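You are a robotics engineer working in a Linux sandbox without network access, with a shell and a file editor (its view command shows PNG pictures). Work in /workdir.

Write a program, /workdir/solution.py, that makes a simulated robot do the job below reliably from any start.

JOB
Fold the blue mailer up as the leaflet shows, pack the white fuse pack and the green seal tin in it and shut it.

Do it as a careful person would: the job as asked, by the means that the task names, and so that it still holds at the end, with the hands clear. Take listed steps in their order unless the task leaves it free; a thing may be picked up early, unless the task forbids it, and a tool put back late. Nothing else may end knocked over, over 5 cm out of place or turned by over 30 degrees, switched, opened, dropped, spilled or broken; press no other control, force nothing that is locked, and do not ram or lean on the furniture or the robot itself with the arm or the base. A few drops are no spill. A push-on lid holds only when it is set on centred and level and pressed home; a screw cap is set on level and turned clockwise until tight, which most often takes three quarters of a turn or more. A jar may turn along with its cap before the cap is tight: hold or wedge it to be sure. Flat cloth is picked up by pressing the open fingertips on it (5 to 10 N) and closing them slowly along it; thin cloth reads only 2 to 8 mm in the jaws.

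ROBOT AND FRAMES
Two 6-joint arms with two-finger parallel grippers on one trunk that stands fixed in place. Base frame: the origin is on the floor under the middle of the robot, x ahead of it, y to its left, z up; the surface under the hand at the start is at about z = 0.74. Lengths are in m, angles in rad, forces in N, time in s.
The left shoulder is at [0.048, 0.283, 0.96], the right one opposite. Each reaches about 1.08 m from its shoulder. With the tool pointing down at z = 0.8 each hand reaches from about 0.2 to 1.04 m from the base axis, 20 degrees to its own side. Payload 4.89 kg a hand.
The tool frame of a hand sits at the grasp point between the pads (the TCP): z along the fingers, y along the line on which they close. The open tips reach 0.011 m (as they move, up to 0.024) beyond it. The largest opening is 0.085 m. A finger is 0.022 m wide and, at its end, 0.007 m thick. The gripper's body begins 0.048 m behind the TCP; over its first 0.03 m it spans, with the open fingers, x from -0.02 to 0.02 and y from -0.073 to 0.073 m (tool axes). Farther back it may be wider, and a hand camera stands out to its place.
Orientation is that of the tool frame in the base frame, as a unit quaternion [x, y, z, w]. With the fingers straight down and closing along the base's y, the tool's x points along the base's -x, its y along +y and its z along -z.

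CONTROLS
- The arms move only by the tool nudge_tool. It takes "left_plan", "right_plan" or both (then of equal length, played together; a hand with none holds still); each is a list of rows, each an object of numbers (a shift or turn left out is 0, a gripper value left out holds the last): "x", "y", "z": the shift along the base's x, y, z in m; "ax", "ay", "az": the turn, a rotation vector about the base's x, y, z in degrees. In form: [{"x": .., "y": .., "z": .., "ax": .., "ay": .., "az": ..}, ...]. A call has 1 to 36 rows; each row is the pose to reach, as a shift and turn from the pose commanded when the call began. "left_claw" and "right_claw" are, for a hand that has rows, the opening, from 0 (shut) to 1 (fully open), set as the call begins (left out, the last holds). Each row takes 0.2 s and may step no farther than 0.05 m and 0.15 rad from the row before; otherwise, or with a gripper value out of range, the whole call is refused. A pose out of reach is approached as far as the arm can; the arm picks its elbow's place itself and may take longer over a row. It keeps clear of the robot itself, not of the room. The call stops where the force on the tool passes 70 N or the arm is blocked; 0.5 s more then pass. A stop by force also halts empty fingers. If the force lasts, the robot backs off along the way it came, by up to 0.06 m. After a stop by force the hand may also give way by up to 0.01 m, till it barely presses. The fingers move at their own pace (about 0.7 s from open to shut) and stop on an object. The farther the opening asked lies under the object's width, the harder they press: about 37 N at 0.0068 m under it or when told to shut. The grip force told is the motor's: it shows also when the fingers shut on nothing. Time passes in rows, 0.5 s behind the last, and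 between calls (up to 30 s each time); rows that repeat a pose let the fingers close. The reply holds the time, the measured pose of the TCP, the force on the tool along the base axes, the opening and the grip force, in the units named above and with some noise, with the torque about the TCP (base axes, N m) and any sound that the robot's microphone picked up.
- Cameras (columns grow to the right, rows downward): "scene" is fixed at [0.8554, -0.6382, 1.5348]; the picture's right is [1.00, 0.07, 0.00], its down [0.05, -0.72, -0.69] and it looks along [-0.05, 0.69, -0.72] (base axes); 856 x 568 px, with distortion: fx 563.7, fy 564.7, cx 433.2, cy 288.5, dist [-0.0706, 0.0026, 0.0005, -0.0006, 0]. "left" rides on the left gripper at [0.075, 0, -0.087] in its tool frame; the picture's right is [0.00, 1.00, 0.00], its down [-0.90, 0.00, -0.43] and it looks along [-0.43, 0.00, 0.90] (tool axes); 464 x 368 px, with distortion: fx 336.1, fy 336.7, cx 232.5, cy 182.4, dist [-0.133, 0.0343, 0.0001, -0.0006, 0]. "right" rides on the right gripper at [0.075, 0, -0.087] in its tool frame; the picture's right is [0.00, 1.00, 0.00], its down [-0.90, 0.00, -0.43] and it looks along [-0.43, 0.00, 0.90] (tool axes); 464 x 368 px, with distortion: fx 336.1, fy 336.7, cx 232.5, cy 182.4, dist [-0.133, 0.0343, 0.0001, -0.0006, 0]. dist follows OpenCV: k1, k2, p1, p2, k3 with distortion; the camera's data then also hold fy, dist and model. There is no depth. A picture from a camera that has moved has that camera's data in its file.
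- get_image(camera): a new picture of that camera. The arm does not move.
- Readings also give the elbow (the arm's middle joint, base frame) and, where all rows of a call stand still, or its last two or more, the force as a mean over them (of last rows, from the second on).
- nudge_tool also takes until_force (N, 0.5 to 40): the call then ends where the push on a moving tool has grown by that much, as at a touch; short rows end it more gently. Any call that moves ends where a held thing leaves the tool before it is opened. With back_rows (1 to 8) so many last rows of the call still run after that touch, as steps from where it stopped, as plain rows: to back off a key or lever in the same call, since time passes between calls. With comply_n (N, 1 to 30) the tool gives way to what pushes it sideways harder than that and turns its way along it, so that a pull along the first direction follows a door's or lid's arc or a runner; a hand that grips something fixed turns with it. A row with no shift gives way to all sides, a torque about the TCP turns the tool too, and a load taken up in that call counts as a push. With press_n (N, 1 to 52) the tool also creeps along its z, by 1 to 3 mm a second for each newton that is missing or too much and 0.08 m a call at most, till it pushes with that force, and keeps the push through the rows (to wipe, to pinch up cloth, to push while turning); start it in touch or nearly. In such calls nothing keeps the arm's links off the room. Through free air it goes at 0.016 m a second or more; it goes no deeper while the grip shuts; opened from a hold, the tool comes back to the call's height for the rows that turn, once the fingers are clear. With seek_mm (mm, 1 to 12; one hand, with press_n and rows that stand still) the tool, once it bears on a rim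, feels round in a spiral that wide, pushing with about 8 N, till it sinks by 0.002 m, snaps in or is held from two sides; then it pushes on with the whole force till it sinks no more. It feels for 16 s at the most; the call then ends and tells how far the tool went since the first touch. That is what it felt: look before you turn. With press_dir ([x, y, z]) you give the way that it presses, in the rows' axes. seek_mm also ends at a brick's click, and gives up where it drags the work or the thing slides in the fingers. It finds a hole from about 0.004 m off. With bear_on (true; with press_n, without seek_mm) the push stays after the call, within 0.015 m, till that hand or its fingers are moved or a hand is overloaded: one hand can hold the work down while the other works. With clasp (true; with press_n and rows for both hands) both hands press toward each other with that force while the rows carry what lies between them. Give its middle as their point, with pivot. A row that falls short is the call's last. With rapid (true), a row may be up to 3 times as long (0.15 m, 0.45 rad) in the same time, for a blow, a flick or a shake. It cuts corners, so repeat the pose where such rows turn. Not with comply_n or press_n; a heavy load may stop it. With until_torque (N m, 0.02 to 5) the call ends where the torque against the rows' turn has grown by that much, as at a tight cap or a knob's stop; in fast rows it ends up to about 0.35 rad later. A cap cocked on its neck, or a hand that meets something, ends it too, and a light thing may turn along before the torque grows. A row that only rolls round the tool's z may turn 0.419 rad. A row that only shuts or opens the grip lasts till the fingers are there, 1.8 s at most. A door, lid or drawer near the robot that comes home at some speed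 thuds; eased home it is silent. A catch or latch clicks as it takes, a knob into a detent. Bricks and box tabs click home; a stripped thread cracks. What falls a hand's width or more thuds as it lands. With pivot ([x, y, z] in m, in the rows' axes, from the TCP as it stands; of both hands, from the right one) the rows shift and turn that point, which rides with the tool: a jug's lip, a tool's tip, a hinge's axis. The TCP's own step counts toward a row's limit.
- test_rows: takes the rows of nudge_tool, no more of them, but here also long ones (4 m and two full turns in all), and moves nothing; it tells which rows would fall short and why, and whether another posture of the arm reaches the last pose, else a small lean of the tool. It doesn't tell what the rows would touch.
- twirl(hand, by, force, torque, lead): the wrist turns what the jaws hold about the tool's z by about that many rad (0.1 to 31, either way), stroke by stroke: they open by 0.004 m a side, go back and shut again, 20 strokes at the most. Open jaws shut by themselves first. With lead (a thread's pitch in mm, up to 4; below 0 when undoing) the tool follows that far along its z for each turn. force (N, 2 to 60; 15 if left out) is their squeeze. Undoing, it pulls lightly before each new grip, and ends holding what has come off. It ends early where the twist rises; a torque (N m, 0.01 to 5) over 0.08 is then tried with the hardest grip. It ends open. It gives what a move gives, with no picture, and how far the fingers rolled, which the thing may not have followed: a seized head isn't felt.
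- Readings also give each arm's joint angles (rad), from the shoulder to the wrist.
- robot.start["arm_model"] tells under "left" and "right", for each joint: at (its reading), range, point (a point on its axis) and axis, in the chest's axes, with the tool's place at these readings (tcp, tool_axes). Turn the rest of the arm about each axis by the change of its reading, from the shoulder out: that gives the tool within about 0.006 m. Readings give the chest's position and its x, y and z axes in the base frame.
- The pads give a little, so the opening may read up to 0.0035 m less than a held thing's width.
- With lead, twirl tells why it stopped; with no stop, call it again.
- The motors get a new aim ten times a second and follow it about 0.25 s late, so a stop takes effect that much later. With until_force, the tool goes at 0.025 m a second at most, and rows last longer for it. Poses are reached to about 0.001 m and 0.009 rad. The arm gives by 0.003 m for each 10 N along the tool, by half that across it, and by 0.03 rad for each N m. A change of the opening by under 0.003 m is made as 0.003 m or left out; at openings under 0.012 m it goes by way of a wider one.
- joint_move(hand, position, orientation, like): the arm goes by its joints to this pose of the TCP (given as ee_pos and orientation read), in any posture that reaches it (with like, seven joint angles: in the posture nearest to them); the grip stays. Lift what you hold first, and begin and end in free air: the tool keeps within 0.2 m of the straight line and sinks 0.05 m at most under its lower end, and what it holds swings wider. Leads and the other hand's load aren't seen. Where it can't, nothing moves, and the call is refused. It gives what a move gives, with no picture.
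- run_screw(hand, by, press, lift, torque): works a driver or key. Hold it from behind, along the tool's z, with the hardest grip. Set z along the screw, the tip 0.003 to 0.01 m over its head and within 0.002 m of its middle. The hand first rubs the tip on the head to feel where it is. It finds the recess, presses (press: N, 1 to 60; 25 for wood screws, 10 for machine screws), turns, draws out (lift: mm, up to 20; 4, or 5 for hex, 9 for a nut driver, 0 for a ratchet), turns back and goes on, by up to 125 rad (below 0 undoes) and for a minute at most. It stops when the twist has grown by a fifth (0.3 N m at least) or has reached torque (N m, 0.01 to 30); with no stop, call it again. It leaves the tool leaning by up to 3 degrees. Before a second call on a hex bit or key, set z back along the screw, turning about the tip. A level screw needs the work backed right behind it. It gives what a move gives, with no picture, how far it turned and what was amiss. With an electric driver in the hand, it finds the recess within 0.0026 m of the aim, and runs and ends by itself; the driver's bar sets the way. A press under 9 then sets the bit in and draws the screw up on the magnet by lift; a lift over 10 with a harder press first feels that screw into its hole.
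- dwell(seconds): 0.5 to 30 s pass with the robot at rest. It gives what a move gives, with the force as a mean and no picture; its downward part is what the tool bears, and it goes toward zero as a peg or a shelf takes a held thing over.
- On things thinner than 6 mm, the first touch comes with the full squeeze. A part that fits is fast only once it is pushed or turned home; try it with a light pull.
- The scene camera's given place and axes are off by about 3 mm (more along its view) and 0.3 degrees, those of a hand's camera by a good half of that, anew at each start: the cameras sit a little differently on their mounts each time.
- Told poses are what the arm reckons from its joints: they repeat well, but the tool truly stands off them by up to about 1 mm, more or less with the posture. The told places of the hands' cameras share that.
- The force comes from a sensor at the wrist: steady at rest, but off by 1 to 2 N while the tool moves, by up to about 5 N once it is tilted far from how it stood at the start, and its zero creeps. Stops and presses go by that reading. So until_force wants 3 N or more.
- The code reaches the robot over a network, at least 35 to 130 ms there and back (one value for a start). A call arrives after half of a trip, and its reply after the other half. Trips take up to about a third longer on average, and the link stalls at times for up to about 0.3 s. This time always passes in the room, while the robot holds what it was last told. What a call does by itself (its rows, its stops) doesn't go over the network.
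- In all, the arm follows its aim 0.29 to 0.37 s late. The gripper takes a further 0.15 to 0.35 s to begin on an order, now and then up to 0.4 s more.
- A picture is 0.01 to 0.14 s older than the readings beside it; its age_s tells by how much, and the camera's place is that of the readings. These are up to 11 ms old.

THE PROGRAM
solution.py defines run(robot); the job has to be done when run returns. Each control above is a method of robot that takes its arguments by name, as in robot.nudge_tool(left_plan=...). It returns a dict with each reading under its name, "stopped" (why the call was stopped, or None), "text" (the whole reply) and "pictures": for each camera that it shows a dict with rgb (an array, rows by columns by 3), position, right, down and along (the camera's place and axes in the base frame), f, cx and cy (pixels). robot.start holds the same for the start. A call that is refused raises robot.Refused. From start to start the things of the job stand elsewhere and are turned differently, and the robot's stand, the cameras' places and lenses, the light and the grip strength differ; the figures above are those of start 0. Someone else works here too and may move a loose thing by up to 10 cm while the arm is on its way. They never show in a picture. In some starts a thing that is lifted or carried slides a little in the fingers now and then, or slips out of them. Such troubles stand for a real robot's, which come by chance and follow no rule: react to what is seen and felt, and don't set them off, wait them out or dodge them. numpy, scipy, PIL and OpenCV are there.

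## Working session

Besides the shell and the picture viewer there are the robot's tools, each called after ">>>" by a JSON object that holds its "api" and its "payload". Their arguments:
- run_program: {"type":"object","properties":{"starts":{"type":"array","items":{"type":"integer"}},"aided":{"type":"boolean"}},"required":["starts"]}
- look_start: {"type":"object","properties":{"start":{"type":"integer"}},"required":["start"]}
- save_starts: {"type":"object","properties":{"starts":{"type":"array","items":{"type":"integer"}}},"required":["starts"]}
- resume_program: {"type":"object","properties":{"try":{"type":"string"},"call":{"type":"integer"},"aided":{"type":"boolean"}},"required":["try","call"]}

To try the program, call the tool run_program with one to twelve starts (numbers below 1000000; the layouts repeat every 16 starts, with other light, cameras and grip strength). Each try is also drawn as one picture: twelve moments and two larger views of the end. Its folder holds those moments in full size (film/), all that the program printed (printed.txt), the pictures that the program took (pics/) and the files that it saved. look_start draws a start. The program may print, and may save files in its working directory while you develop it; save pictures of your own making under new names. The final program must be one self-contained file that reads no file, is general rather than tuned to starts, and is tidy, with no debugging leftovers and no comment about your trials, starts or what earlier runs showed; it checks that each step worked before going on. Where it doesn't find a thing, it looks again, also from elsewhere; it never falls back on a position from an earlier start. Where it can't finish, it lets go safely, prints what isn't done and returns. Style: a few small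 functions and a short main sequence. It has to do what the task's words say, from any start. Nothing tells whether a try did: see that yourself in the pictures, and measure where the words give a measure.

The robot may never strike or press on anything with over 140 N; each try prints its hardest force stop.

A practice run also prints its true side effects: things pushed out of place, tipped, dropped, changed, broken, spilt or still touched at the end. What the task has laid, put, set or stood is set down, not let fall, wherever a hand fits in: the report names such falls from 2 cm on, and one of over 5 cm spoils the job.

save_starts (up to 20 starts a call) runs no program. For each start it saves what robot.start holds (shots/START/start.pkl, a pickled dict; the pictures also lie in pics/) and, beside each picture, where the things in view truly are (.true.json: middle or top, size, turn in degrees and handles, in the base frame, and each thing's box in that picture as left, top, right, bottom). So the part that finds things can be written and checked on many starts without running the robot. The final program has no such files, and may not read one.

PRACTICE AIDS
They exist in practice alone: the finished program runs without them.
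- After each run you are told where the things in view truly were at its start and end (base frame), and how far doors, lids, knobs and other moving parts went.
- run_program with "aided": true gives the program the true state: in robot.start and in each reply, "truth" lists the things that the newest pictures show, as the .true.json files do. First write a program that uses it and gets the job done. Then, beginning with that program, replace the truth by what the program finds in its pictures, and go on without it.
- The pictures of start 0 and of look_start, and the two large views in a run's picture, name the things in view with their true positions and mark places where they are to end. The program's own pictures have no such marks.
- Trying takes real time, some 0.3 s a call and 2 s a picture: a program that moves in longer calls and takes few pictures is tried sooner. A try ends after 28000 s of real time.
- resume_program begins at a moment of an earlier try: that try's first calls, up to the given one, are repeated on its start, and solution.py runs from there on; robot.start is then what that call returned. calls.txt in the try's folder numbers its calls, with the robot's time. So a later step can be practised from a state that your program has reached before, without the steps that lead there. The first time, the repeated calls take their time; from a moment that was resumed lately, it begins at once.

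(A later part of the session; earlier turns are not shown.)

>>> {"api": "run_program", "payload": {"starts": [16,17,19,20,22,23,24,25], "aided": true}}

```text
start 16: the program ran to its end; ended at 769 s after 367 calls; force stops 0; side effects: none; picture: runs/041_start16/film.png
truly, at the start (base frame, m): blue mailer middle [0.848, 0.099, 0.741], turned 125.0 degrees; white fuse pack middle [0.86, 0.373, 0.749], turned 157.0 degrees; blue mailer inside top [0.844, 0.097, 0.743], turned 125.0 degrees; green seal tin middle [0.828, -0.282, 0.749], turned -148.0 degrees; blue mailer right inner wall middle [0.735, 0.263, 0.741], turned to 0.0 degrees (shut 90.0, open 0.0); blue mailer right wall top middle [0.754, 0.235, 0.741], turned to 0.0 degrees (shut 90.0, open 0.0); blue mailer right outer wall middle [0.774, 0.206, 0.741], turned to -0.0 degrees (shut 90.0, open 0.0); blue mailer right back ear middle [0.706, 0.148, 0.741], turned to 0.0 degrees (shut 90.0, open 0.0); blue mailer right front ear middle [0.853, 0.249, 0.741], turned to -0.0 degrees (shut 90.0, open 0.0); blue mailer right lid wing middle [0.637, 0.088, 0.741], turned to 0.0 degrees (shut 90.0, open 0.0); blue mailer back wall middle [0.773, 0.047, 0.741], turned to -0.0 degrees (shut 90.0, open 0.0); blue mailer lid middle [0.7, -0.003, 0.741], turned to -0.0 degrees (shut 90.0, open 0.0); blue mailer front wall middle [0.922, 0.15, 0.741], turned to 0.0 degrees (shut 90.0, open 0.0)
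truly, at the end (base frame, m): blue mailer right wall top middle [0.726, -0.097, 0.805], turned to 85.9 degrees (shut 90.0, open 0.0); blue mailer left wall top middle [0.728, 0.093, 0.805], turned to 85.3 degrees (shut 90.0, open 0.0); blue mailer right lid wing middle [0.726, -0.089, 0.779], turned to 89.1 degrees (shut 90.0, open 0.0); blue mailer right outer wall middle [0.726, -0.101, 0.773], turned to 89.6 degrees (shut 90.0, open 0.0); blue mailer left lid wing middle [0.728, 0.085, 0.779], turned to 89.1 degrees (shut 90.0, open 0.0); blue mailer left outer wall middle [0.728, 0.096, 0.773], turned to 89.6 degrees (shut 90.0, open 0.0); blue mailer right inner wall middle [0.726, -0.093, 0.774], turned to 93.4 degrees (shut 90.0, open 0.0); blue mailer left inner wall middle [0.728, 0.089, 0.774], turned to 94.0 degrees (shut 90.0, open 0.0); blue mailer lid middle [0.727, -0.002, 0.802], turned to 91.1 degrees (shut 90.0, open 0.0); blue mailer front wall middle [0.667, -0.001, 0.773], turned to 89.3 degrees (shut 90.0, open 0.0); blue mailer tuck flap middle [0.67, -0.001, 0.772], turned to 88.5 degrees (shut 90.0, open 0.0); blue mailer back wall middle [0.785, -0.003, 0.773], turned to 91.1 degrees (shut 90.0, open 0.0)
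truly, parts that move: blue mailer right inner wall turns from 90 (shut) to 0 (open) degrees: 0 at the start, 0 to 108 on the way, 93.4 at the end; blue mailer right wall top turns from 90 (shut) to 0 (open) degrees: 0 at the start, 0 to 99.4 on the way, 85.9 at the end; blue mailer right outer wall turns from 90 (shut) to 0 (open) degrees: -0 at the start, -0 to 90.4 on the way, 89.6 at the end; blue mailer right back ear turns from 90 (shut) to 0 (open) degrees: 0 at the start, -35.1 to 159.1 on the way, 89.5 at the end; blue mailer right front ear turns from 90 (shut) to 0 (open) degrees: -0 at the start, -38 to 156.4 on the way, 89.5 at the end; blue mailer right lid wing turns from 90 (shut) to 0 (open) degrees: 0 at the start, 0 to 150.2 on the way, 89.1 at the end; blue mailer back wall turns from 90 (shut) to 0 (open) degrees: -0 at the start, -0.3 to 148.6 on the way, 91.1 at the end; blue mailer lid turns from 90 (shut) to 0 (open) degrees: -0 at the start, -10.3 to 91.1 on the way, 91.1 at the end
The mailer is folded, packed and shut.

start 17: the program ran to its end; ended at 783 s after 386 calls; force stops 0; side effects: none; picture: runs/041_start17/film.png
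truly, at the start (base frame, m): blue mailer middle [0.876, -0.017, 0.741], turned 71.0 degrees; white fuse pack middle [0.774, 0.336, 0.749], turned 82.0 degrees; blue mailer inside top [0.872, -0.016, 0.743], turned 71.0 degrees; green seal tin middle [0.655, -0.207, 0.749], turned 48.0 degrees; blue mailer left inner wall middle [0.812, -0.206, 0.741], turned to 0.0 degrees (shut 90.0, open 0.0); blue mailer right lid wing middle [0.74, 0.145, 0.741], turned to 0.0 degrees (shut 90.0, open 0.0); blue mailer left wall top middle [0.823, -0.174, 0.741], turned to 0.0 degrees (shut 90.0, open 0.0); blue mailer left back ear middle [0.753, -0.104, 0.741], turned to 0.0 degrees (shut 90.0, open 0.0); blue mailer left outer wall middle [0.834, -0.141, 0.741], turned to -0.0 degrees (shut 90.0, open 0.0); blue mailer left lid wing middle [0.67, -0.065, 0.741], turned to 0.0 degrees (shut 90.0, open 0.0); blue mailer right back ear middle [0.83, 0.126, 0.741], turned to 0.0 degrees (shut 90.0, open 0.0); blue mailer right inner wall middle [0.939, 0.171, 0.741], turned to 0.0 degrees (shut 90.0, open 0.0); blue mailer left front ear middle [0.922, -0.161, 0.741], turned to -0.0 degrees (shut 90.0, open 0.0); blue mailer tuck flap middle [0.625, 0.067, 0.741], turned to -0.0 degrees (shut 90.0, open 0.0); blue mailer right wall top middle [0.928, 0.139, 0.741], turned to 0.0 degrees (shut 90.0, open 0.0); blue mailer lid middle [0.706, 0.04, 0.741], turned to -0.0 degrees (shut 90.0, open 0.0)
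truly, at the end (base frame, m): blue mailer right wall top middle [0.71, -0.097, 0.805], turned to 88.8 degrees (shut 90.0, open 0.0); blue mailer left wall top middle [0.716, 0.093, 0.805], turned to 83.9 degrees (shut 90.0, open 0.0); blue mailer right lid wing middle [0.71, -0.089, 0.779], turned to 89.0 degrees (shut 90.0, open 0.0); blue mailer left lid wing middle [0.716, 0.086, 0.779], turned to 89.1 degrees (shut 90.0, open 0.0); blue mailer right outer wall middle [0.71, -0.1, 0.773], turned to 89.6 degrees (shut 90.0, open 0.0); blue mailer left outer wall middle [0.716, 0.097, 0.773], turned to 89.6 degrees (shut 90.0, open 0.0); blue mailer right inner wall middle [0.71, -0.093, 0.774], turned to 90.6 degrees (shut 90.0, open 0.0); blue mailer left inner wall middle [0.716, 0.09, 0.774], turned to 95.4 degrees (shut 90.0, open 0.0); blue mailer lid middle [0.713, -0.002, 0.803], turned to 90.8 degrees (shut 90.0, open 0.0); blue mailer front wall middle [0.653, 0.0, 0.773], turned to 89.2 degrees (shut 90.0, open 0.0); blue mailer tuck flap middle [0.656, 0.0, 0.772], turned to 88.8 degrees (shut 90.0, open 0.0); blue mailer back wall middle [0.771, -0.004, 0.773], turned to 91.2 degrees (shut 90.0, open 0.0)
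truly, parts that move: blue mailer left inner wall turns from 90 (shut) to 0 (open) degrees: 0 at the start, 0 to 110.4 on the way, 95.4 at the end; blue mailer right lid wing turns from 90 (shut) to 0 (open) degrees: 0 at the start, 0 to 150.1 on the way, 89 at the end; blue mailer left wall top turns from 90 (shut) to 0 (open) degrees: 0 at the start, -0.5 to 99.5 on the way, 83.9 at the end; blue mailer left back ear turns from 90 (shut) to 0 (open) degrees: 0 at the start, -36.7 to 157.7 on the way, 89.5 at the end; blue mailer left outer wall turns from 90 (shut) to 0 (open) degrees: -0 at the start, -0 to 90.4 on the way, 89.6 at the end; blue mailer left lid wing turns from 90 (shut) to 0 (open) degrees: 0 at the start, 0 to 149.4 on the way, 89.1 at the end; blue mailer right back ear turns from 90 (shut) to 0 (open) degrees: 0 at the start, -36.7 to 158.3 on the way, 89.5 at the end; blue mailer right inner wall turns from 90 (shut) to 0 (open) degrees: 0 at the start, 0 to 110.1 on the way, 90.6 at the end
The mailer is folded, packed and shut.

start 19: the program ran to its end; ended at 700 s after 349 calls; force stops 0; side effects: none; picture: runs/041_start19/film.png
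truly, at the start (base frame, m): blue mailer middle [0.762, -0.128, 0.741], turned -49.0 degrees; white fuse pack middle [0.778, 0.302, 0.749], turned 98.0 degrees; blue mailer inside top [0.765, -0.125, 0.743], turned -49.0 degrees; green seal tin middle [0.804, -0.399, 0.749], turned -124.0 degrees; blue mailer right front ear middle [0.775, -0.277, 0.741], turned to -0.0 degrees (shut 90.0, open 0.0); blue mailer front wall middle [0.694, -0.187, 0.741], turned to 0.0 degrees (shut 90.0, open 0.0); blue mailer right outer wall middle [0.848, -0.225, 0.741], turned to -0.0 degrees (shut 90.0, open 0.0); blue mailer right wall top middle [0.871, -0.251, 0.741], turned to 0.0 degrees (shut 90.0, open 0.0); blue mailer right inner wall middle [0.893, -0.277, 0.741], turned to 0.0 degrees (shut 90.0, open 0.0); blue mailer left front ear middle [0.615, -0.095, 0.741], turned to -0.0 degrees (shut 90.0, open 0.0); blue mailer left inner wall middle [0.631, 0.022, 0.741], turned to 0.0 degrees (shut 90.0, open 0.0); blue mailer left wall top middle [0.653, -0.004, 0.741], turned to 0.0 degrees (shut 90.0, open 0.0); blue mailer right back ear middle [0.909, -0.16, 0.741], turned to 0.0 degrees (shut 90.0, open 0.0); blue mailer left back ear middle [0.749, 0.022, 0.741], turned to 0.0 degrees (shut 90.0, open 0.0); blue mailer left lid wing middle [0.825, 0.074, 0.741], turned to 0.0 degrees (shut 90.0, open 0.0); blue mailer left outer wall middle [0.676, -0.03, 0.741], turned to -0.0 degrees (shut 90.0, open 0.0)
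truly, at the end (base frame, m): blue mailer right wall top middle [0.71, -0.098, 0.805], turned to 86.4 degrees (shut 90.0, open 0.0); blue mailer left wall top middle [0.715, 0.092, 0.805], turned to 83.3 degrees (shut 90.0, open 0.0); blue mailer right lid wing middle [0.71, -0.091, 0.779], turned to 89.1 degrees (shut 90.0, open 0.0); blue mailer right outer wall middle [0.71, -0.102, 0.773], turned to 89.6 degrees (shut 90.0, open 0.0); blue mailer left lid wing middle [0.716, 0.084, 0.779], turned to 89.1 degrees (shut 90.0, open 0.0); blue mailer right inner wall middle [0.71, -0.095, 0.774], turned to 92.9 degrees (shut 90.0, open 0.0); blue mailer left outer wall middle [0.715, 0.095, 0.773], turned to 89.6 degrees (shut 90.0, open 0.0); blue mailer left inner wall middle [0.715, 0.088, 0.774], turned to 96.0 degrees (shut 90.0, open 0.0); blue mailer lid middle [0.713, -0.003, 0.802], turned to 91.1 degrees (shut 90.0, open 0.0); blue mailer front wall middle [0.653, -0.002, 0.773], turned to 89.2 degrees (shut 90.0, open 0.0); blue mailer tuck flap middle [0.656, -0.002, 0.772], turned to 88.5 degrees (shut 90.0, open 0.0); blue mailer back wall middle [0.771, -0.005, 0.773], turned to 91.1 degrees (shut 90.0, open 0.0)
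truly, parts that move: blue mailer right front ear turns from 90 (shut) to 0 (open) degrees: -0 at the start, -36.6 to 157.2 on the way, 89.5 at the end; blue mailer front wall turns from 90 (shut) to 0 (open) degrees: 0 at the start, -1 to 149 on the way, 89.2 at the end; blue mailer right outer wall turns from 90 (shut) to 0 (open) degrees: -0 at the start, -0 to 90.2 on the way, 89.6 at the end; blue mailer right wall top turns from 90 (shut) to 0 (open) degrees: 0 at the start, -0.6 to 98.8 on the way, 86.4 at the end; blue mailer right inner wall turns from 90 (shut) to 0 (open) degrees: 0 at the start, 0 to 108.6 on the way, 92.9 at the end; blue mailer left front ear turns from 90 (shut) to 0 (open) degrees: -0 at the start, -36.6 to 155.7 on the way, 89.5 at the end; blue mailer left inner wall turns from 90 (shut) to 0 (open) degrees: 0 at the start, 0 to 109.7 on the way, 96 at the end; blue mailer left wall top turns from 90 (shut) to 0 (open) degrees: 0 at the start, -0.7 to 99.4 on the way, 83.3 at the end
The mailer is folded, packed and shut.

start 20: the program ran to its end; ended at 770 s after 386 calls; force stops 1, the hardest at 70 N; side effects: none; picture: runs/041_start20/film.png
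truly, at the start (base frame, m): blue mailer middle [0.727, 0.085, 0.741], turned -105.0 degrees; white fuse pack middle [0.962, 0.362, 0.749], turned -3.0 degrees; blue mailer inside top [0.73, 0.084, 0.743], turned -105.0 degrees; green seal tin middle [0.719, -0.257, 0.749], turned 127.0 degrees; blue mailer right inner wall middle [0.677, -0.108, 0.741], turned to 0.0 degrees (shut 90.0, open 0.0); blue mailer right wall top middle [0.685, -0.075, 0.741], turned to 0.0 degrees (shut 90.0, open 0.0); blue mailer left inner wall middle [0.776, 0.278, 0.741], turned to 0.0 degrees (shut 90.0, open 0.0); blue mailer left front ear middle [0.671, 0.225, 0.741], turned to -0.0 degrees (shut 90.0, open 0.0); blue mailer right outer wall middle [0.694, -0.041, 0.741], turned to -0.0 degrees (shut 90.0, open 0.0); blue mailer right front ear middle [0.61, -0.01, 0.741], turned to -0.0 degrees (shut 90.0, open 0.0); blue mailer left wall top middle [0.768, 0.244, 0.741], turned to 0.0 degrees (shut 90.0, open 0.0); blue mailer left outer wall middle [0.759, 0.211, 0.741], turned to -0.0 degrees (shut 90.0, open 0.0); blue mailer right back ear middle [0.783, -0.055, 0.741], turned to 0.0 degrees (shut 90.0, open 0.0); blue mailer left back ear middle [0.843, 0.18, 0.741], turned to 0.0 degrees (shut 90.0, open 0.0); blue mailer right lid wing middle [0.873, -0.067, 0.741], turned to 0.0 degrees (shut 90.0, open 0.0); blue mailer front wall middle [0.639, 0.107, 0.741], turned to 0.0 degrees (shut 90.0, open 0.0)
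truly, at the end (base frame, m): blue mailer right wall top middle [0.712, -0.092, 0.805], turned to 88.2 degrees (shut 90.0, open 0.0); blue mailer left wall top middle [0.717, 0.098, 0.805], turned to 88.4 degrees (shut 90.0, open 0.0); blue mailer right lid wing middle [0.713, -0.084, 0.779], turned to 89.1 degrees (shut 90.0, open 0.0); blue mailer right outer wall middle [0.712, -0.095, 0.773], turned to 89.6 degrees (shut 90.0, open 0.0); blue mailer left lid wing middle [0.717, 0.091, 0.779], turned to 89.1 degrees (shut 90.0, open 0.0); blue mailer left outer wall middle [0.717, 0.102, 0.773], turned to 89.6 degrees (shut 90.0, open 0.0); blue mailer right inner wall middle [0.712, -0.088, 0.774], turned to 91.2 degrees (shut 90.0, open 0.0); blue mailer left inner wall middle [0.717, 0.095, 0.774], turned to 91.0 degrees (shut 90.0, open 0.0); blue mailer lid middle [0.715, 0.003, 0.802], turned to 91.2 degrees (shut 90.0, open 0.0); blue mailer front wall middle [0.655, 0.005, 0.773], turned to 89.3 degrees (shut 90.0, open 0.0); blue mailer tuck flap middle [0.658, 0.005, 0.772], turned to 88.4 degrees (shut 90.0, open 0.0); blue mailer back wall middle [0.773, 0.002, 0.773], turned to 91.1 degrees (shut 90.0, open 0.0)
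truly, parts that move: blue mailer right inner wall turns from 90 (shut) to 0 (open) degrees: 0 at the start, -10.7 to 106.2 on the way, 91.2 at the end; blue mailer right wall top turns from 90 (shut) to 0 (open) degrees: 0 at the start, -8.3 to 99.6 on the way, 88.2 at the end; blue mailer left inner wall turns from 90 (shut) to 0 (open) degrees: 0 at the start, 0 to 109.4 on the way, 91 at the end; blue mailer left front ear turns from 90 (shut) to 0 (open) degrees: -0 at the start, -32.1 to 154.4 on the way, 89.5 at the end; blue mailer right outer wall turns from 90 (shut) to 0 (open) degrees: -0 at the start, -0 to 90.4 on the way, 89.6 at the end; blue mailer right front ear turns from 90 (shut) to 0 (open) degrees: -0 at the start, -32.1 to 157.4 on the way, 89.5 at the end; blue mailer left wall top turns from 90 (shut) to 0 (open) degrees: 0 at the start, 0 to 99 on the way, 88.4 at the end; blue mailer left outer wall turns from 90 (shut) to 0 (open) degrees: -0 at the start, -0 to 90.4 on the way, 89.6 at the end
Backing off: stopped in row 3 (left hand): the force on the tool passed its limit at 70 N (the readings are from after the stop); the commanded pose is now the measured one
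The mailer is folded, packed and shut.

start 22: the program ran to its end; ended at 810 s after 384 calls; force stops 1, the hardest at 70 N; side effects: none; picture: runs/041_start22/film.png
truly, at the start (base frame, m): blue mailer middle [0.814, -0.127, 0.741], turned 140.0 degrees; white fuse pack middle [0.825, 0.283, 0.749], turned 8.0 degrees; blue mailer inside top [0.811, -0.13, 0.743], turned 140.0 degrees; green seal tin middle [0.652, -0.491, 0.749], turned 42.0 degrees; blue mailer tuck flap middle [0.643, -0.329, 0.741], turned to -0.0 degrees (shut 90.0, open 0.0); blue mailer lid middle [0.698, -0.264, 0.741], turned to -0.0 degrees (shut 90.0, open 0.0); blue mailer left lid wing middle [0.782, -0.336, 0.741], turned to 0.0 degrees (shut 90.0, open 0.0); blue mailer right lid wing middle [0.613, -0.193, 0.741], turned to 0.0 degrees (shut 90.0, open 0.0); blue mailer right inner wall middle [0.661, 0.002, 0.741], turned to 0.0 degrees (shut 90.0, open 0.0); blue mailer back wall middle [0.755, -0.196, 0.741], turned to -0.0 degrees (shut 90.0, open 0.0); blue mailer right wall top middle [0.688, -0.02, 0.741], turned to 0.0 degrees (shut 90.0, open 0.0); blue mailer left back ear middle [0.849, -0.273, 0.741], turned to 0.0 degrees (shut 90.0, open 0.0); blue mailer right back ear middle [0.663, -0.117, 0.741], turned to 0.0 degrees (shut 90.0, open 0.0); blue mailer right outer wall middle [0.714, -0.043, 0.741], turned to -0.0 degrees (shut 90.0, open 0.0); blue mailer right front ear middle [0.778, 0.02, 0.741], turned to -0.0 degrees (shut 90.0, open 0.0); blue mailer left outer wall middle [0.913, -0.21, 0.741], turned to -0.0 degrees (shut 90.0, open 0.0)
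truly, at the end (base frame, m): blue mailer left wall top middle [0.709, 0.097, 0.805], turned to 87.3 degrees (shut 90.0, open 0.0); blue mailer right wall top middle [0.712, -0.094, 0.805], turned to 87.7 degrees (shut 90.0, open 0.0); blue mailer left lid wing middle [0.71, 0.089, 0.779], turned to 89.1 degrees (shut 90.0, open 0.0); blue mailer left outer wall middle [0.709, 0.1, 0.773], turned to 89.6 degrees (shut 90.0, open 0.0); blue mailer right lid wing middle [0.712, -0.086, 0.779], turned to 89.1 degrees (shut 90.0, open 0.0); blue mailer right outer wall middle [0.712, -0.097, 0.773], turned to 89.6 degrees (shut 90.0, open 0.0); blue mailer left inner wall middle [0.709, 0.093, 0.774], turned to 92.1 degrees (shut 90.0, open 0.0); blue mailer right inner wall middle [0.712, -0.09, 0.774], turned to 91.7 degrees (shut 90.0, open 0.0); blue mailer lid middle [0.711, 0.002, 0.802], turned to 91.2 degrees (shut 90.0, open 0.0); blue mailer front wall middle [0.651, 0.001, 0.773], turned to 89.3 degrees (shut 90.0, open 0.0); blue mailer tuck flap middle [0.654, 0.001, 0.772], turned to 88.4 degrees (shut 90.0, open 0.0); blue mailer back wall middle [0.769, 0.002, 0.773], turned to 91.1 degrees (shut 90.0, open 0.0)
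truly, parts that move: blue mailer tuck flap turns from 90 (shut) to 0 (open) degrees: -0 at the start, -0 to 115.7 on the way, 88.4 at the end; blue mailer lid turns from 90 (shut) to 0 (open) degrees: -0 at the start, -9.4 to 91.2 on the way, 91.2 at the end; blue mailer left lid wing turns from 90 (shut) to 0 (open) degrees: 0 at the start, 0 to 149.8 on the way, 89.1 at the end; blue mailer right lid wing turns from 90 (shut) to 0 (open) degrees: 0 at the start, 0 to 150.9 on the way, 89.1 at the end; blue mailer right inner wall turns from 90 (shut) to 0 (open) degrees: 0 at the start, 0 to 108.4 on the way, 91.7 at the end; blue mailer back wall turns from 90 (shut) to 0 (open) degrees: -0 at the start, -0.6 to 148.1 on the way, 91.1 at the end; blue mailer right wall top turns from 90 (shut) to 0 (open) degrees: 0 at the start, 0 to 98.2 on the way, 87.7 at the end; blue mailer left back ear turns from 90 (shut) to 0 (open) degrees: 0 at the start, -32.6 to 157 on the way, 89.5 at the end
Backing off: stopped in row 9 (right hand): the force on the tool passed its limit at 70 N (the readings are from after the stop); the commanded pose is now the measured one
The mailer is folded, packed and shut.

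start 23: the program ran to its end; ended at 742 s after 358 calls; force stops 0; side effects: none; picture: runs/041_start23/film.png
truly, at the start (base frame, m): blue mailer middle [0.742, 0.028, 0.741], turned -112.0 degrees; white fuse pack middle [0.817, 0.351, 0.749], turned -121.0 degrees; blue mailer inside top [0.745, 0.026, 0.743], turned -112.0 degrees; green seal tin middle [0.814, -0.238, 0.749], turned 40.0 degrees; blue mailer left front ear middle [0.705, 0.174, 0.741], turned to -0.0 degrees (shut 90.0, open 0.0); blue mailer right inner wall middle [0.666, -0.156, 0.741], turned to 0.0 degrees (shut 90.0, open 0.0); blue mailer right wall top middle [0.679, -0.125, 0.741], turned to 0.0 degrees (shut 90.0, open 0.0); blue mailer left inner wall middle [0.817, 0.212, 0.741], turned to 0.0 degrees (shut 90.0, open 0.0); blue mailer left wall top middle [0.804, 0.18, 0.741], turned to 0.0 degrees (shut 90.0, open 0.0); blue mailer left outer wall middle [0.791, 0.148, 0.741], turned to -0.0 degrees (shut 90.0, open 0.0); blue mailer right outer wall middle [0.692, -0.093, 0.741], turned to -0.0 degrees (shut 90.0, open 0.0); blue mailer right back ear middle [0.778, -0.118, 0.741], turned to 0.0 degrees (shut 90.0, open 0.0); blue mailer front wall middle [0.658, 0.062, 0.741], turned to 0.0 degrees (shut 90.0, open 0.0); blue mailer right front ear middle [0.613, -0.05, 0.741], turned to -0.0 degrees (shut 90.0, open 0.0); blue mailer right lid wing middle [0.866, -0.143, 0.741], turned to 0.0 degrees (shut 90.0, open 0.0); blue mailer left back ear middle [0.87, 0.106, 0.741], turned to 0.0 degrees (shut 90.0, open 0.0)
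truly, at the end (base frame, m): blue mailer left wall top middle [0.707, 0.097, 0.805], turned to 86.6 degrees (shut 90.0, open 0.0); blue mailer right wall top middle [0.711, -0.094, 0.805], turned to 82.9 degrees (shut 90.0, open 0.0); blue mailer left lid wing middle [0.707, 0.089, 0.779], turned to 89.0 degrees (shut 90.0, open 0.0); blue mailer left outer wall middle [0.707, 0.1, 0.773], turned to 89.6 degrees (shut 90.0, open 0.0); blue mailer right lid wing middle [0.711, -0.086, 0.779], turned to 89.0 degrees (shut 90.0, open 0.0); blue mailer right outer wall middle [0.711, -0.097, 0.773], turned to 89.6 degrees (shut 90.0, open 0.0); blue mailer left inner wall middle [0.707, 0.093, 0.774], turned to 92.8 degrees (shut 90.0, open 0.0); blue mailer right inner wall middle [0.711, -0.09, 0.774], turned to 96.4 degrees (shut 90.0, open 0.0); blue mailer lid middle [0.709, 0.002, 0.803], turned to 90.6 degrees (shut 90.0, open 0.0); blue mailer front wall middle [0.65, 0.0, 0.773], turned to 89.2 degrees (shut 90.0, open 0.0); blue mailer tuck flap middle [0.653, 0.0, 0.773], turned to 89.0 degrees (shut 90.0, open 0.0); blue mailer back wall middle [0.767, 0.003, 0.773], turned to 91.2 degrees (shut 90.0, open 0.0)
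truly, parts that move: blue mailer left front ear turns from 90 (shut) to 0 (open) degrees: -0 at the start, -43 to 155.3 on the way, 89.5 at the end; blue mailer right inner wall turns from 90 (shut) to 0 (open) degrees: 0 at the start, 0 to 110.3 on the way, 96.4 at the end; blue mailer right wall top turns from 90 (shut) to 0 (open) degrees: 0 at the start, 0 to 99 on the way, 82.9 at the end; blue mailer left inner wall turns from 90 (shut) to 0 (open) degrees: 0 at the start, 0 to 110.9 on the way, 92.8 at the end; blue mailer left wall top turns from 90 (shut) to 0 (open) degrees: 0 at the start, 0 to 99.4 on the way, 86.6 at the end; blue mailer left outer wall turns from 90 (shut) to 0 (open) degrees: -0 at the start, -0 to 90.4 on the way, 89.6 at the end; blue mailer right outer wall turns from 90 (shut) to 0 (open) degrees: -0 at the start, -0 to 90.4 on the way, 89.6 at the end; blue mailer right back ear turns from 90 (shut) to 0 (open) degrees: 0 at the start, -28.4 to 158.1 on the way, 89.5 at the end
The mailer is folded, packed and shut.

start 24: the program ran to its end; ended at 745 s after 363 calls; force stops 0; side effects: none; picture: runs/041_start24/film.png
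truly, at the start (base frame, m): blue mailer middle [0.757, -0.009, 0.741], turned -127.0 degrees; white fuse pack middle [0.91, 0.285, 0.749], turned 46.0 degrees; blue mailer inside top [0.76, -0.012, 0.743], turned -127.0 degrees; green seal tin middle [0.906, -0.343, 0.749], turned -154.0 degrees; blue mailer right inner wall middle [0.637, -0.168, 0.741], turned to 0.0 degrees (shut 90.0, open 0.0); blue mailer right wall top middle [0.657, -0.141, 0.741], turned to 0.0 degrees (shut 90.0, open 0.0); blue mailer right back ear middle [0.755, -0.16, 0.741], turned to 0.0 degrees (shut 90.0, open 0.0); blue mailer right outer wall middle [0.678, -0.113, 0.741], turned to -0.0 degrees (shut 90.0, open 0.0); blue mailer right lid wing middle [0.834, -0.206, 0.741], turned to 0.0 degrees (shut 90.0, open 0.0); blue mailer right front ear middle [0.612, -0.052, 0.741], turned to -0.0 degrees (shut 90.0, open 0.0); blue mailer back wall middle [0.829, -0.064, 0.741], turned to -0.0 degrees (shut 90.0, open 0.0); blue mailer lid middle [0.9, -0.117, 0.741], turned to -0.0 degrees (shut 90.0, open 0.0); blue mailer front wall middle [0.684, 0.045, 0.741], turned to 0.0 degrees (shut 90.0, open 0.0); blue mailer tuck flap middle [0.968, -0.169, 0.741], turned to -0.0 degrees (shut 90.0, open 0.0)
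truly, at the end (base frame, m): blue mailer right wall top middle [0.71, -0.097, 0.805], turned to 88.0 degrees (shut 90.0, open 0.0); blue mailer left wall top middle [0.72, 0.093, 0.805], turned to 85.3 degrees (shut 90.0, open 0.0); blue mailer right lid wing middle [0.711, -0.089, 0.779], turned to 89.0 degrees (shut 90.0, open 0.0); blue mailer right outer wall middle [0.71, -0.1, 0.773], turned to 89.6 degrees (shut 90.0, open 0.0); blue mailer right inner wall middle [0.71, -0.093, 0.774], turned to 91.4 degrees (shut 90.0, open 0.0); blue mailer left lid wing middle [0.72, 0.086, 0.779], turned to 89.1 degrees (shut 90.0, open 0.0); blue mailer left outer wall middle [0.72, 0.097, 0.773], turned to 89.6 degrees (shut 90.0, open 0.0); blue mailer left inner wall middle [0.719, 0.09, 0.774], turned to 94.1 degrees (shut 90.0, open 0.0); blue mailer lid middle [0.715, -0.002, 0.802], turned to 91.1 degrees (shut 90.0, open 0.0); blue mailer front wall middle [0.656, 0.001, 0.773], turned to 89.4 degrees (shut 90.0, open 0.0); blue mailer tuck flap middle [0.659, 0.001, 0.772], turned to 88.5 degrees (shut 90.0, open 0.0); blue mailer back wall middle [0.773, -0.004, 0.773], turned to 91.0 degrees (shut 90.0, open 0.0)
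truly, parts that move: blue mailer right inner wall turns from 90 (shut) to 0 (open) degrees: 0 at the start, 0 to 109.2 on the way, 91.4 at the end; blue mailer right wall top turns from 90 (shut) to 0 (open) degrees: 0 at the start, -0.6 to 99.5 on the way, 88 at the end; blue mailer right back ear turns from 90 (shut) to 0 (open) degrees: 0 at the start, -31 to 159.2 on the way, 89.5 at the end; blue mailer right outer wall turns from 90 (shut) to 0 (open) degrees: -0 at the start, -0 to 90.4 on the way, 89.6 at the end; blue mailer right lid wing turns from 90 (shut) to 0 (open) degrees: 0 at the start, 0 to 150.6 on the way, 89 at the end; blue mailer right front ear turns from 90 (shut) to 0 (open) degrees: -0 at the start, -38.1 to 156.4 on the way, 89.5 at the end; blue mailer back wall turns from 90 (shut) to 0 (open) degrees: -0 at the start, -0.4 to 147.7 on the way, 91 at the end; blue mailer lid turns from 90 (shut) to 0 (open) degrees: -0 at the start, -9 to 91.1 on the way, 91.1 at the end
The mailer is folded, packed and shut.

start 25: the program ran to its end; ended at 757 s after 371 calls; force stops 0; side effects: none; picture: runs/041_start25/film.png
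truly, at the start (base frame, m): blue mailer middle [0.868, -0.032, 0.741], turned 127.0 degrees; white fuse pack middle [0.705, 0.282, 0.749], turned 61.0 degrees; blue mailer inside top [0.865, -0.035, 0.743], turned 127.0 degrees; green seal tin middle [0.825, -0.389, 0.749], turned 158.0 degrees; blue mailer right inner wall middle [0.748, 0.126, 0.741], turned to 0.0 degrees (shut 90.0, open 0.0); blue mailer right wall top middle [0.768, 0.099, 0.741], turned to 0.0 degrees (shut 90.0, open 0.0); blue mailer tuck flap middle [0.658, -0.193, 0.741], turned to -0.0 degrees (shut 90.0, open 0.0); blue mailer right back ear middle [0.724, 0.01, 0.741], turned to 0.0 degrees (shut 90.0, open 0.0); blue mailer right outer wall middle [0.79, 0.071, 0.741], turned to -0.0 degrees (shut 90.0, open 0.0); blue mailer right lid wing middle [0.658, -0.054, 0.741], turned to 0.0 degrees (shut 90.0, open 0.0); blue mailer lid middle [0.726, -0.141, 0.741], turned to -0.0 degrees (shut 90.0, open 0.0); blue mailer left lid wing middle [0.792, -0.229, 0.741], turned to 0.0 degrees (shut 90.0, open 0.0); blue mailer right front ear middle [0.866, 0.118, 0.741], turned to -0.0 degrees (shut 90.0, open 0.0); blue mailer back wall middle [0.796, -0.087, 0.741], turned to -0.0 degrees (shut 90.0, open 0.0); blue mailer left back ear middle [0.871, -0.183, 0.741], turned to 0.0 degrees (shut 90.0, open 0.0); blue mailer front wall middle [0.94, 0.022, 0.741], turned to 0.0 degrees (shut 90.0, open 0.0)
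truly, at the end (base frame, m): blue mailer right wall top middle [0.714, -0.098, 0.805], turned to 89.7 degrees (shut 90.0, open 0.0); blue mailer left wall top middle [0.715, 0.092, 0.805], turned to 87.8 degrees (shut 90.0, open 0.0); blue mailer right lid wing middle [0.714, -0.09, 0.779], turned to 89.1 degrees (shut 90.0, open 0.0); blue mailer right outer wall middle [0.714, -0.102, 0.773], turned to 89.6 degrees (shut 90.0, open 0.0); blue mailer left lid wing middle [0.716, 0.084, 0.779], turned to 89.1 degrees (shut 90.0, open 0.0); blue mailer left outer wall middle [0.715, 0.095, 0.773], turned to 89.6 degrees (shut 90.0, open 0.0); blue mailer right inner wall middle [0.714, -0.094, 0.774], turned to 89.7 degrees (shut 90.0, open 0.0); blue mailer left inner wall middle [0.715, 0.088, 0.774], turned to 91.6 degrees (shut 90.0, open 0.0); blue mailer lid middle [0.715, -0.003, 0.802], turned to 91.3 degrees (shut 90.0, open 0.0); blue mailer front wall middle [0.655, -0.003, 0.773], turned to 89.3 degrees (shut 90.0, open 0.0); blue mailer tuck flap middle [0.658, -0.003, 0.772], turned to 88.3 degrees (shut 90.0, open 0.0); blue mailer back wall middle [0.773, -0.003, 0.773], turned to 91.0 degrees (shut 90.0, open 0.0)
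truly, parts that move: blue mailer right inner wall turns from 90 (shut) to 0 (open) degrees: 0 at the start, 0 to 108.4 on the way, 89.7 at the end; blue mailer right wall top turns from 90 (shut) to 0 (open) degrees: 0 at the start, 0 to 99.5 on the way, 89.7 at the end; blue mailer tuck flap turns from 90 (shut) to 0 (open) degrees: -0 at the start, -0 to 113.4 on the way, 88.3 at the end; blue mailer right back ear turns from 90 (shut) to 0 (open) degrees: 0 at the start, -36.9 to 158.6 on the way, 89.5 at the end; blue mailer right outer wall turns from 90 (shut) to 0 (open) degrees: -0 at the start, -0 to 90.4 on the way, 89.6 at the end; blue mailer right lid wing turns from 90 (shut) to 0 (open) degrees: 0 at the start, 0 to 150.5 on the way, 89.1 at the end; blue mailer lid turns from 90 (shut) to 0 (open) degrees: -0 at the start, -10.4 to 91.3 on the way, 91.3 at the end; blue mailer left lid wing turns from 90 (shut) to 0 (open) degrees: 0 at the start, 0 to 150.3 on the way, 89.1 at the end
The mailer is folded, packed and shut.
```

```bash
cd /workdir; for s in 20 22; do echo == $s; grep -E "LOC|STOP|PRINT|pressed|STEP|saw|HEARD" runs/041_start$s/log.txt | grep -v "left the tool" | cut -c1-170; done
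```

```text
== 20
0 STEP 0 clear the table round the blank
9 LOC [ 727.    84.8 -104.5] err [-0.  -0.2  0.5] ag 0.99  edges [579.7 580.3] mounts [ 0.7  0.3  0.5  0.1  0.  -0.1 -1.1 -0.3 -0.7  0.1 -0.1 -0. ]  t=6.4
11    saw fuse pack [963.  360.9  -3.4] err (array([ 1. , -1.1]), 9, 0)
13    saw fuse pack [962.4 361.6  -2.8] err (array([ 0.4, -0.4]), 9, 0)
23    saw fuse pack [736.5 402.    0. ] err (array([1.5, 1. ]), 9, 0)
25    saw seal tin [ 719.2 -257.9    0. ] err (array([ 0.2, -0.9]), 9, 0)
27    saw seal tin [ 718.7 -257.5    0. ] err (array([-0.3, -0.5]), 9, 0)
37    saw seal tin [ 830.3 -400.3    0. ] err (array([ 0.3, -0.3]), 9, 0)
40 LOC [ 727.3   85.2 -104.5] err [0.3 0.2 0.5] ag 0.99    t=53.1
40 STEP 1 raise the front and back walls
51 LOC [ 700.3   21.7 -104.8] err [-0.7  0.7  0.2] ag 0.99    t=68.4
61 LOC [696.6   2.4 -87.8] err [-0.4  0.4  0.2] ag 0.99    t=82.6
72 LOC [607.2  -0.7 -90.7] err [-0.8 -0.7  0.3] ag 0.99    t=98.9
90 LOC [607.1   0.7 -90.4] err [ 0.1 -0.3 -0.4] ag 0.97 B=90   t=151.0
106 LOC [609.7   0.  -89. ] err [0.7 1.  0. ] ag 0.95 F=87 B=89 Lfe=-26(-15) Rfe=-24(-15)   t=199.5
106 STEP 2 turn the ears in
130 LOC [610.7  -0.2 -89.5] err [ 1.7  0.8 -0.5] ag 0.96 Rfe=88(92) Rbe=91(92) F=81 B=83   t=256.1
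153 LOC [609.7  -0.  -89. ] err [0.7 1.  0. ] ag 0.97 Lfe=89(90) Lbe=93(92) F=82 B=79   t=313.5
168 LOC [609.7  -0.  -89.1] err [-0.3  1.  -0.1] ag 0.97 F=89 B=91   t=343.9
168 STEP 3 lock the side walls
190    HEARD click, click
190    pressed l[-5  0 17]w0 r[-1  0 18]w0
197 LOC [611.6  -0.1 -89.9] err [ 0.6 -0.1 -0.9] ag 0.97 Lo=92(90) Lt=83(88) Li=81(91)   t=395.7
207    STOP stopped in row 3 (left hand): the force on the tool passed its limit at 70 N (the readings are from after the  l[0 1 2]w0 r[-3 -1  2]w68 []
207 PRINT Backing off: stopped in row 3 (left hand): the force on the tool passed its limit at 70 N (the readings are from after the stop); the commanded pose is now the 
216 LOC [614.    8.7 -91.8] err [ 5.  -1.3 -0.8] ag 0.95 Ro=28(42) Rt=-7(1) Ri=50(1)   t=435.5
226 LOC [607.9   0.4 -91.5] err [ 2.9 -1.6 -2.5] ag 0.93    t=449.5
249    HEARD click, click
249    pressed l[ 2 -2 18]w0 r[-4  0 16]w0
256 LOC [608.4   2.6 -89.8] err [ 2.4  0.6 -0.8] ag 0.97 Ro=92(90) Rt=82(88) Ri=81(91)   t=500.1
262 LOC [708.2   2.2 -90.6] err [ 3.2  0.2 -0.6] ag 0.97    t=512.5
262 STEP 4 pack the fuse pack and the seal tin
264    saw fuse pack [736.1 401.4  -0.5] err (array([1.1, 0.4]), 9, 0)
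266    saw fuse pack [736.5 401.5  -0.2] err (array([1.5, 0.5]), 9, 0)
277    saw fuse pack [709.4  31.2  -0.9] err (array([0.4, 0.2]), 12, 0)
280 LOC [708.3   2.3 -90.5] err [ 3.3  0.3 -0.5] ag 0.88    t=541.6
286    saw fuse pack [709.1  53.6  -0.2] err (array([ 0.1, -0.4]), 12, 0)
289    saw seal tin [ 830.2 -400.5    0. ] err (array([ 0.2, -0.5]), 9, 0)
291    saw seal tin [ 830.1 -400.2    0. ] err (array([ 0.1, -0.2]), 9, 0)
302    saw seal tin [706.5 -24.    0. ] err (array([ 0.5, -1. ]), 12, 0)
305 LOC [707.8   1.6 -90.6] err [ 2.8 -0.4 -0.6] ag 0.87    t=583.0
305 STEP 5 fold the wings and the tuck flap
322 LOC [711.    2.5 -91.5] err [ 2.   0.5 -0.5] ag 0.85 Rw=89(86) lid=-3(-2)   t=624.1
339 LOC [713.4   3.1 -91.8] err [ 1.4 -0.9  0.2] ag 0.85 Lw=91(88) lid=-3(-1)   t=666.5
361 LOC [714.4   2.6 -91.6] err [ 1.4 -1.4 -0.6] ag 0.82 tuck=53(53) lid=22(24)   t=716.8
361 STEP 6 shut the lid
386 LOC [715.7   2.7 -91.7] err [ 0.7 -0.3 -0.7] ag 0.90 lid=91(91) tuck=90   t=769.9
386 PRINT The mailer is folded, packed and shut.
== 22
0 STEP 0 clear the table round the blank
9 LOC [ 814.3 -126.7 -220.2] err [ 0.3  0.3 -0.2] ag 0.98  edges [581.7 720.7] mounts [-0.1  0.3 -1.9  0.1 -0.  -0.  -0.8 -0.5 -1.2  0.  -0.1  0. ]  t=7.6
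18 LOC [ 814.8 -127.  -220.3] err [ 0.8 -0.  -0.3] ag 0.99  edges [582.8 581.3] mounts [ 0.   1.  -2.2 -0.   0.   0.  -0.2  0.3 -1.6 -0.1  0.   0. ]  t=21.7
20    saw fuse pack [827.2 285.    7.7] err (array([2.2, 2. ]), 9, 0)
22    saw fuse pack [827.5 285.6   8.5] err (array([2.5, 2.6]), 9, 0)
31    saw fuse pack [712.  399.9  -0.2] err (array([2. , 0.9]), 9, 0)
34 LOC [ 814.1 -126.5 -220.3] err [ 0.1  0.5 -0.3] ag 0.99    t=48.9
34 STEP 1 raise the front and back walls
39    STOP stopped in row 9 (right hand): the force on the tool passed its limit at 70 N (the readings are from after the l[0 0 0]w0 r[1 0 0]w0 []
39 PRINT Backing off: stopped in row 9 (right hand): the force on the tool passed its limit at 70 N (the readings are from after the stop); the commanded pose is now the 
48 LOC [ 809.6  -83.6 -219.7] err [ 0.6 -0.6  0.3] ag 0.99    t=74.9
58 LOC [ 792.5   29.5 -218.1] err [ 0.5  0.5 -0.1] ag 0.99    t=92.1
69 LOC [ 760.9   66.6 -175.3] err [ 0.9 -0.4 -0.3] ag 0.99    t=112.5
80 LOC [ 711.3   44.5 -120.2] err [ 1.3  0.5 -0.2] ag 0.99    t=132.7
91 LOC [697.3   7.6 -87.8] err [0.3 0.6 0.2] ag 0.99    t=149.6
101 LOC [611.8  -0.3 -90.4] err [ 1.8 -0.3  0.6] ag 0.99    t=166.0
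119 LOC [610.5   0.3 -90.4] err [ 1.5  0.3 -0.4] ag 0.98 B=88   t=221.1
134 LOC [613.9  -0.6 -89. ] err [ 1.9  0.4 -0. ] ag 0.96 F=88 B=87 Lfe=-25(-20) Rfe=-33(-20)   t=270.9
134 STEP 2 turn the ears in
157 LOC [613.8  -0.1 -89.2] err [ 1.8  0.9 -0.2] ag 0.97 Rfe=89(92) Rbe=91(92) F=83 B=80   t=329.3
180 LOC [614.   -0.4 -88.8] err [1.  0.6 0.2] ag 0.98 Lfe=88(91) Lbe=94(92) F=84 B=79   t=386.8
195 LOC [614.1  -0.1 -88.9] err [1.1 0.9 0.1] ag 0.97 F=90 B=88   t=416.6
195 STEP 3 lock the side walls
217    HEARD click, click
217    pressed l[-4  0 16]w0 r[ 1  3 18]w0
224 LOC [615.7  -0.4 -89.5] err [ 1.7 -0.4 -0.5] ag 0.97 Lo=91(90) Lt=83(87) Li=83(92)   t=470.4
247    HEARD click, click
247    pressed l[ 0  0 17]w0 r[-3  0 15]w0
254 LOC [613.6  -0.9 -88.8] err [-0.4  0.1  0.2] ag 0.95 Ro=90(90) Rt=79(88) Ri=85(92)   t=527.1
260 LOC [705.2   1.5 -88.8] err [0.2 0.5 0.2] ag 0.95    t=539.6
260 STEP 4 pack the fuse pack and the seal tin
262    saw fuse pack [711.5 400.    0. ] err (array([1.5, 1. ]), 9, 0)
264    saw fuse pack [712.5 400.6   0. ] err (array([2.5, 1.6]), 9, 0)
276    saw fuse pack [703.5  29.5   0.6] err (array([1.5, 0.5]), 12, 0)
279 LOC [705.5   1.4 -89.1] err [ 0.5  0.4 -0.1] ag 0.87    t=572.1
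285    saw fuse pack [703.9  52.2   2.2] err (array([1.9, 1.2]), 12, 0)
288    saw seal tin [ 652.6 -491.4    0. ] err (array([ 0.6, -0.4]), 9, 0)
290    saw seal tin [ 651.9 -491.6    0. ] err (array([-0.1, -0.6]), 9, 0)
301    saw seal tin [705.  -23.4   0. ] err (array([ 1. , -0.4]), 12, 0)
304 LOC [704.9   1.4 -89.1] err [-0.1  0.4 -0.1] ag 0.87    t=616.7
304 STEP 5 fold the wings and the tuck flap
321 LOC [707.3   1.9 -89.4] err [ 2.3 -0.1 -0.4] ag 0.87 Rw=90(88) lid=1(-1)   t=659.8
338 LOC [710.    2.1 -89.8] err [2.  0.1 0.2] ag 0.87 Lw=94(88) lid=0(-1)   t=703.7
360 LOC [711.3   2.4 -89.4] err [ 2.3  0.4 -0.4] ag 0.84 tuck=52(54) lid=25(23)   t=756.5
360 STEP 6 shut the lid
384 LOC [711.9   2.1 -89.2] err [ 1.9  0.1 -0.2] ag 0.92 lid=96 tuck=88   t=809.8
384 PRINT The mailer is folded, packed and shut.
```

View /workdir/runs/041_start20/film.png

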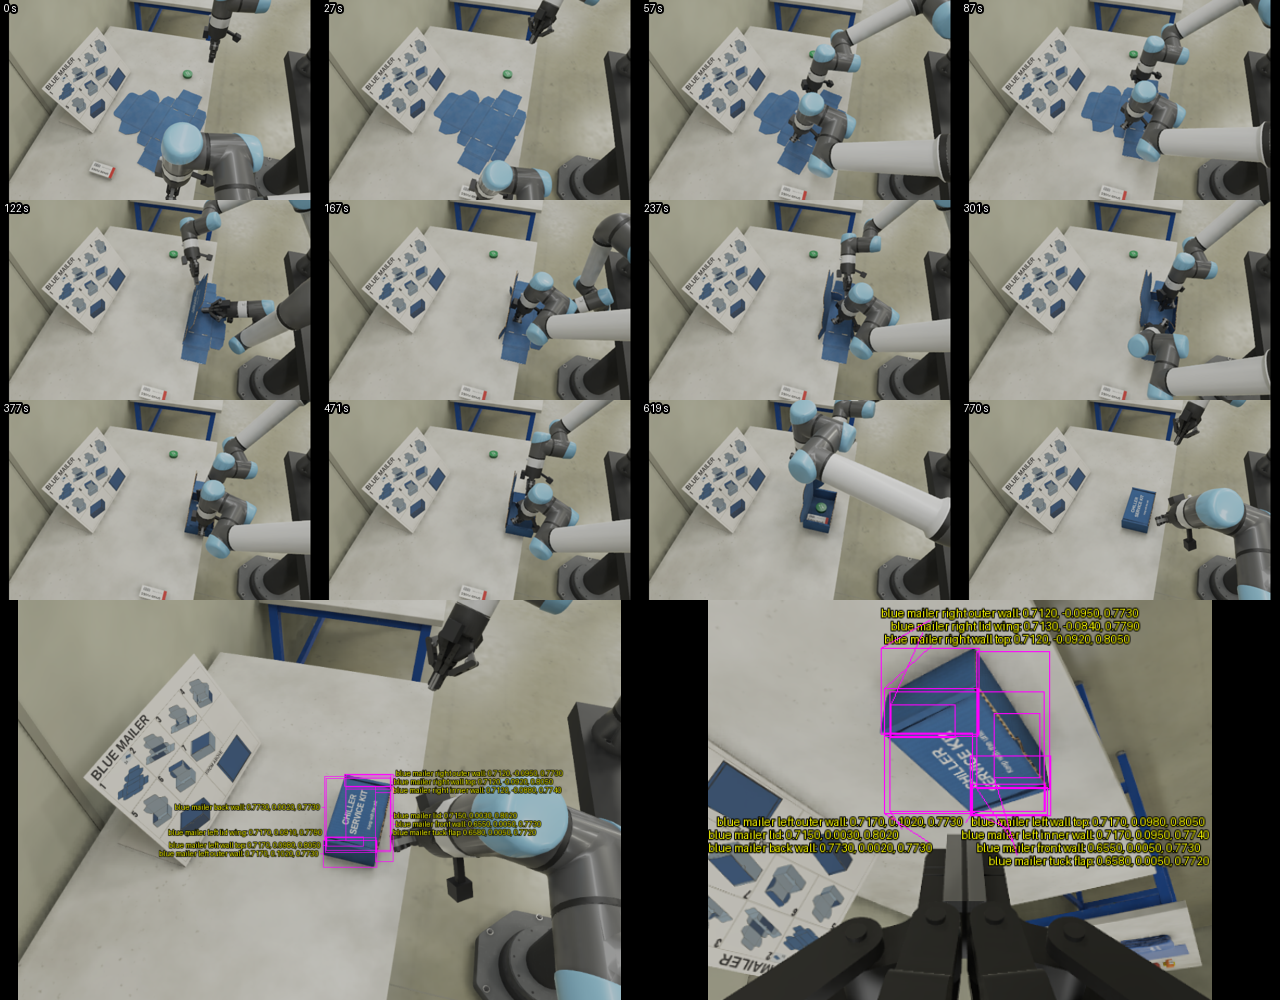

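```bash
cd /workdir && ls runs/041_start20 | head; sed -n '196,212p' runs/041_start20/calls.txt | cut -c1-330; grep -n "^20[0-9] " runs/041_start20/log.txt | cut -c1-260; echo; sed -n '35,42p' runs/041_start22/calls.txt | cut -c1-330; grep -n "^3[5-9] " runs/041_start22/log.txt | cut -c1-260
```

```text
calls.txt
data.pk
film
film.png
log.txt
pics
printed.txt
solution.py
states.pk
196 395.7 s get_image
197 395.8 s get_image
198 401.3 s nudge_tool
199 403.2 s nudge_tool
200 404.4 s nudge_tool
201 405.5 s nudge_tool
202 406.4 s nudge_tool
203 411.3 s nudge_tool
204 415.8 s nudge_tool
205 416.8 s nudge_tool
206 419.2 s nudge_tool
207 420.3 s nudge_tool
208 422.2 s nudge_tool
209 424.0 s nudge_tool
210 426.1 s nudge_tool
211 428.1 s nudge_tool
212 430.0 s nudge_tool
33:207    STOP stopped in row 3 (left hand): the force on the tool passed its limit at 70 N (the readings are from after the  l[0 1 2]w0 r[-3 -1  2]w68 []
34:207 PRINT Backing off: stopped in row 3 (left hand): the force on the tool passed its limit at 70 N (the readings are from after the stop); the commanded pose is now the measured one

35 53.5 s nudge_tool
36 54.7 s nudge_tool
37 56.1 s nudge_tool
38 57.0 s nudge_tool
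39 59.3 s nudge_tool
40 61.3 s nudge_tool
41 63.3 s nudge_tool
42 66.0 s nudge_tool
10:39    STOP stopped in row 9 (right hand): the force on the tool passed its limit at 70 N (the readings are from after the l[0 0 0]w0 r[1 0 0]w0 []
11:39 PRINT Backing off: stopped in row 9 (right hand): the force on the tool passed its limit at 70 N (the readings are from after the stop); the commanded pose is now the measured one
```

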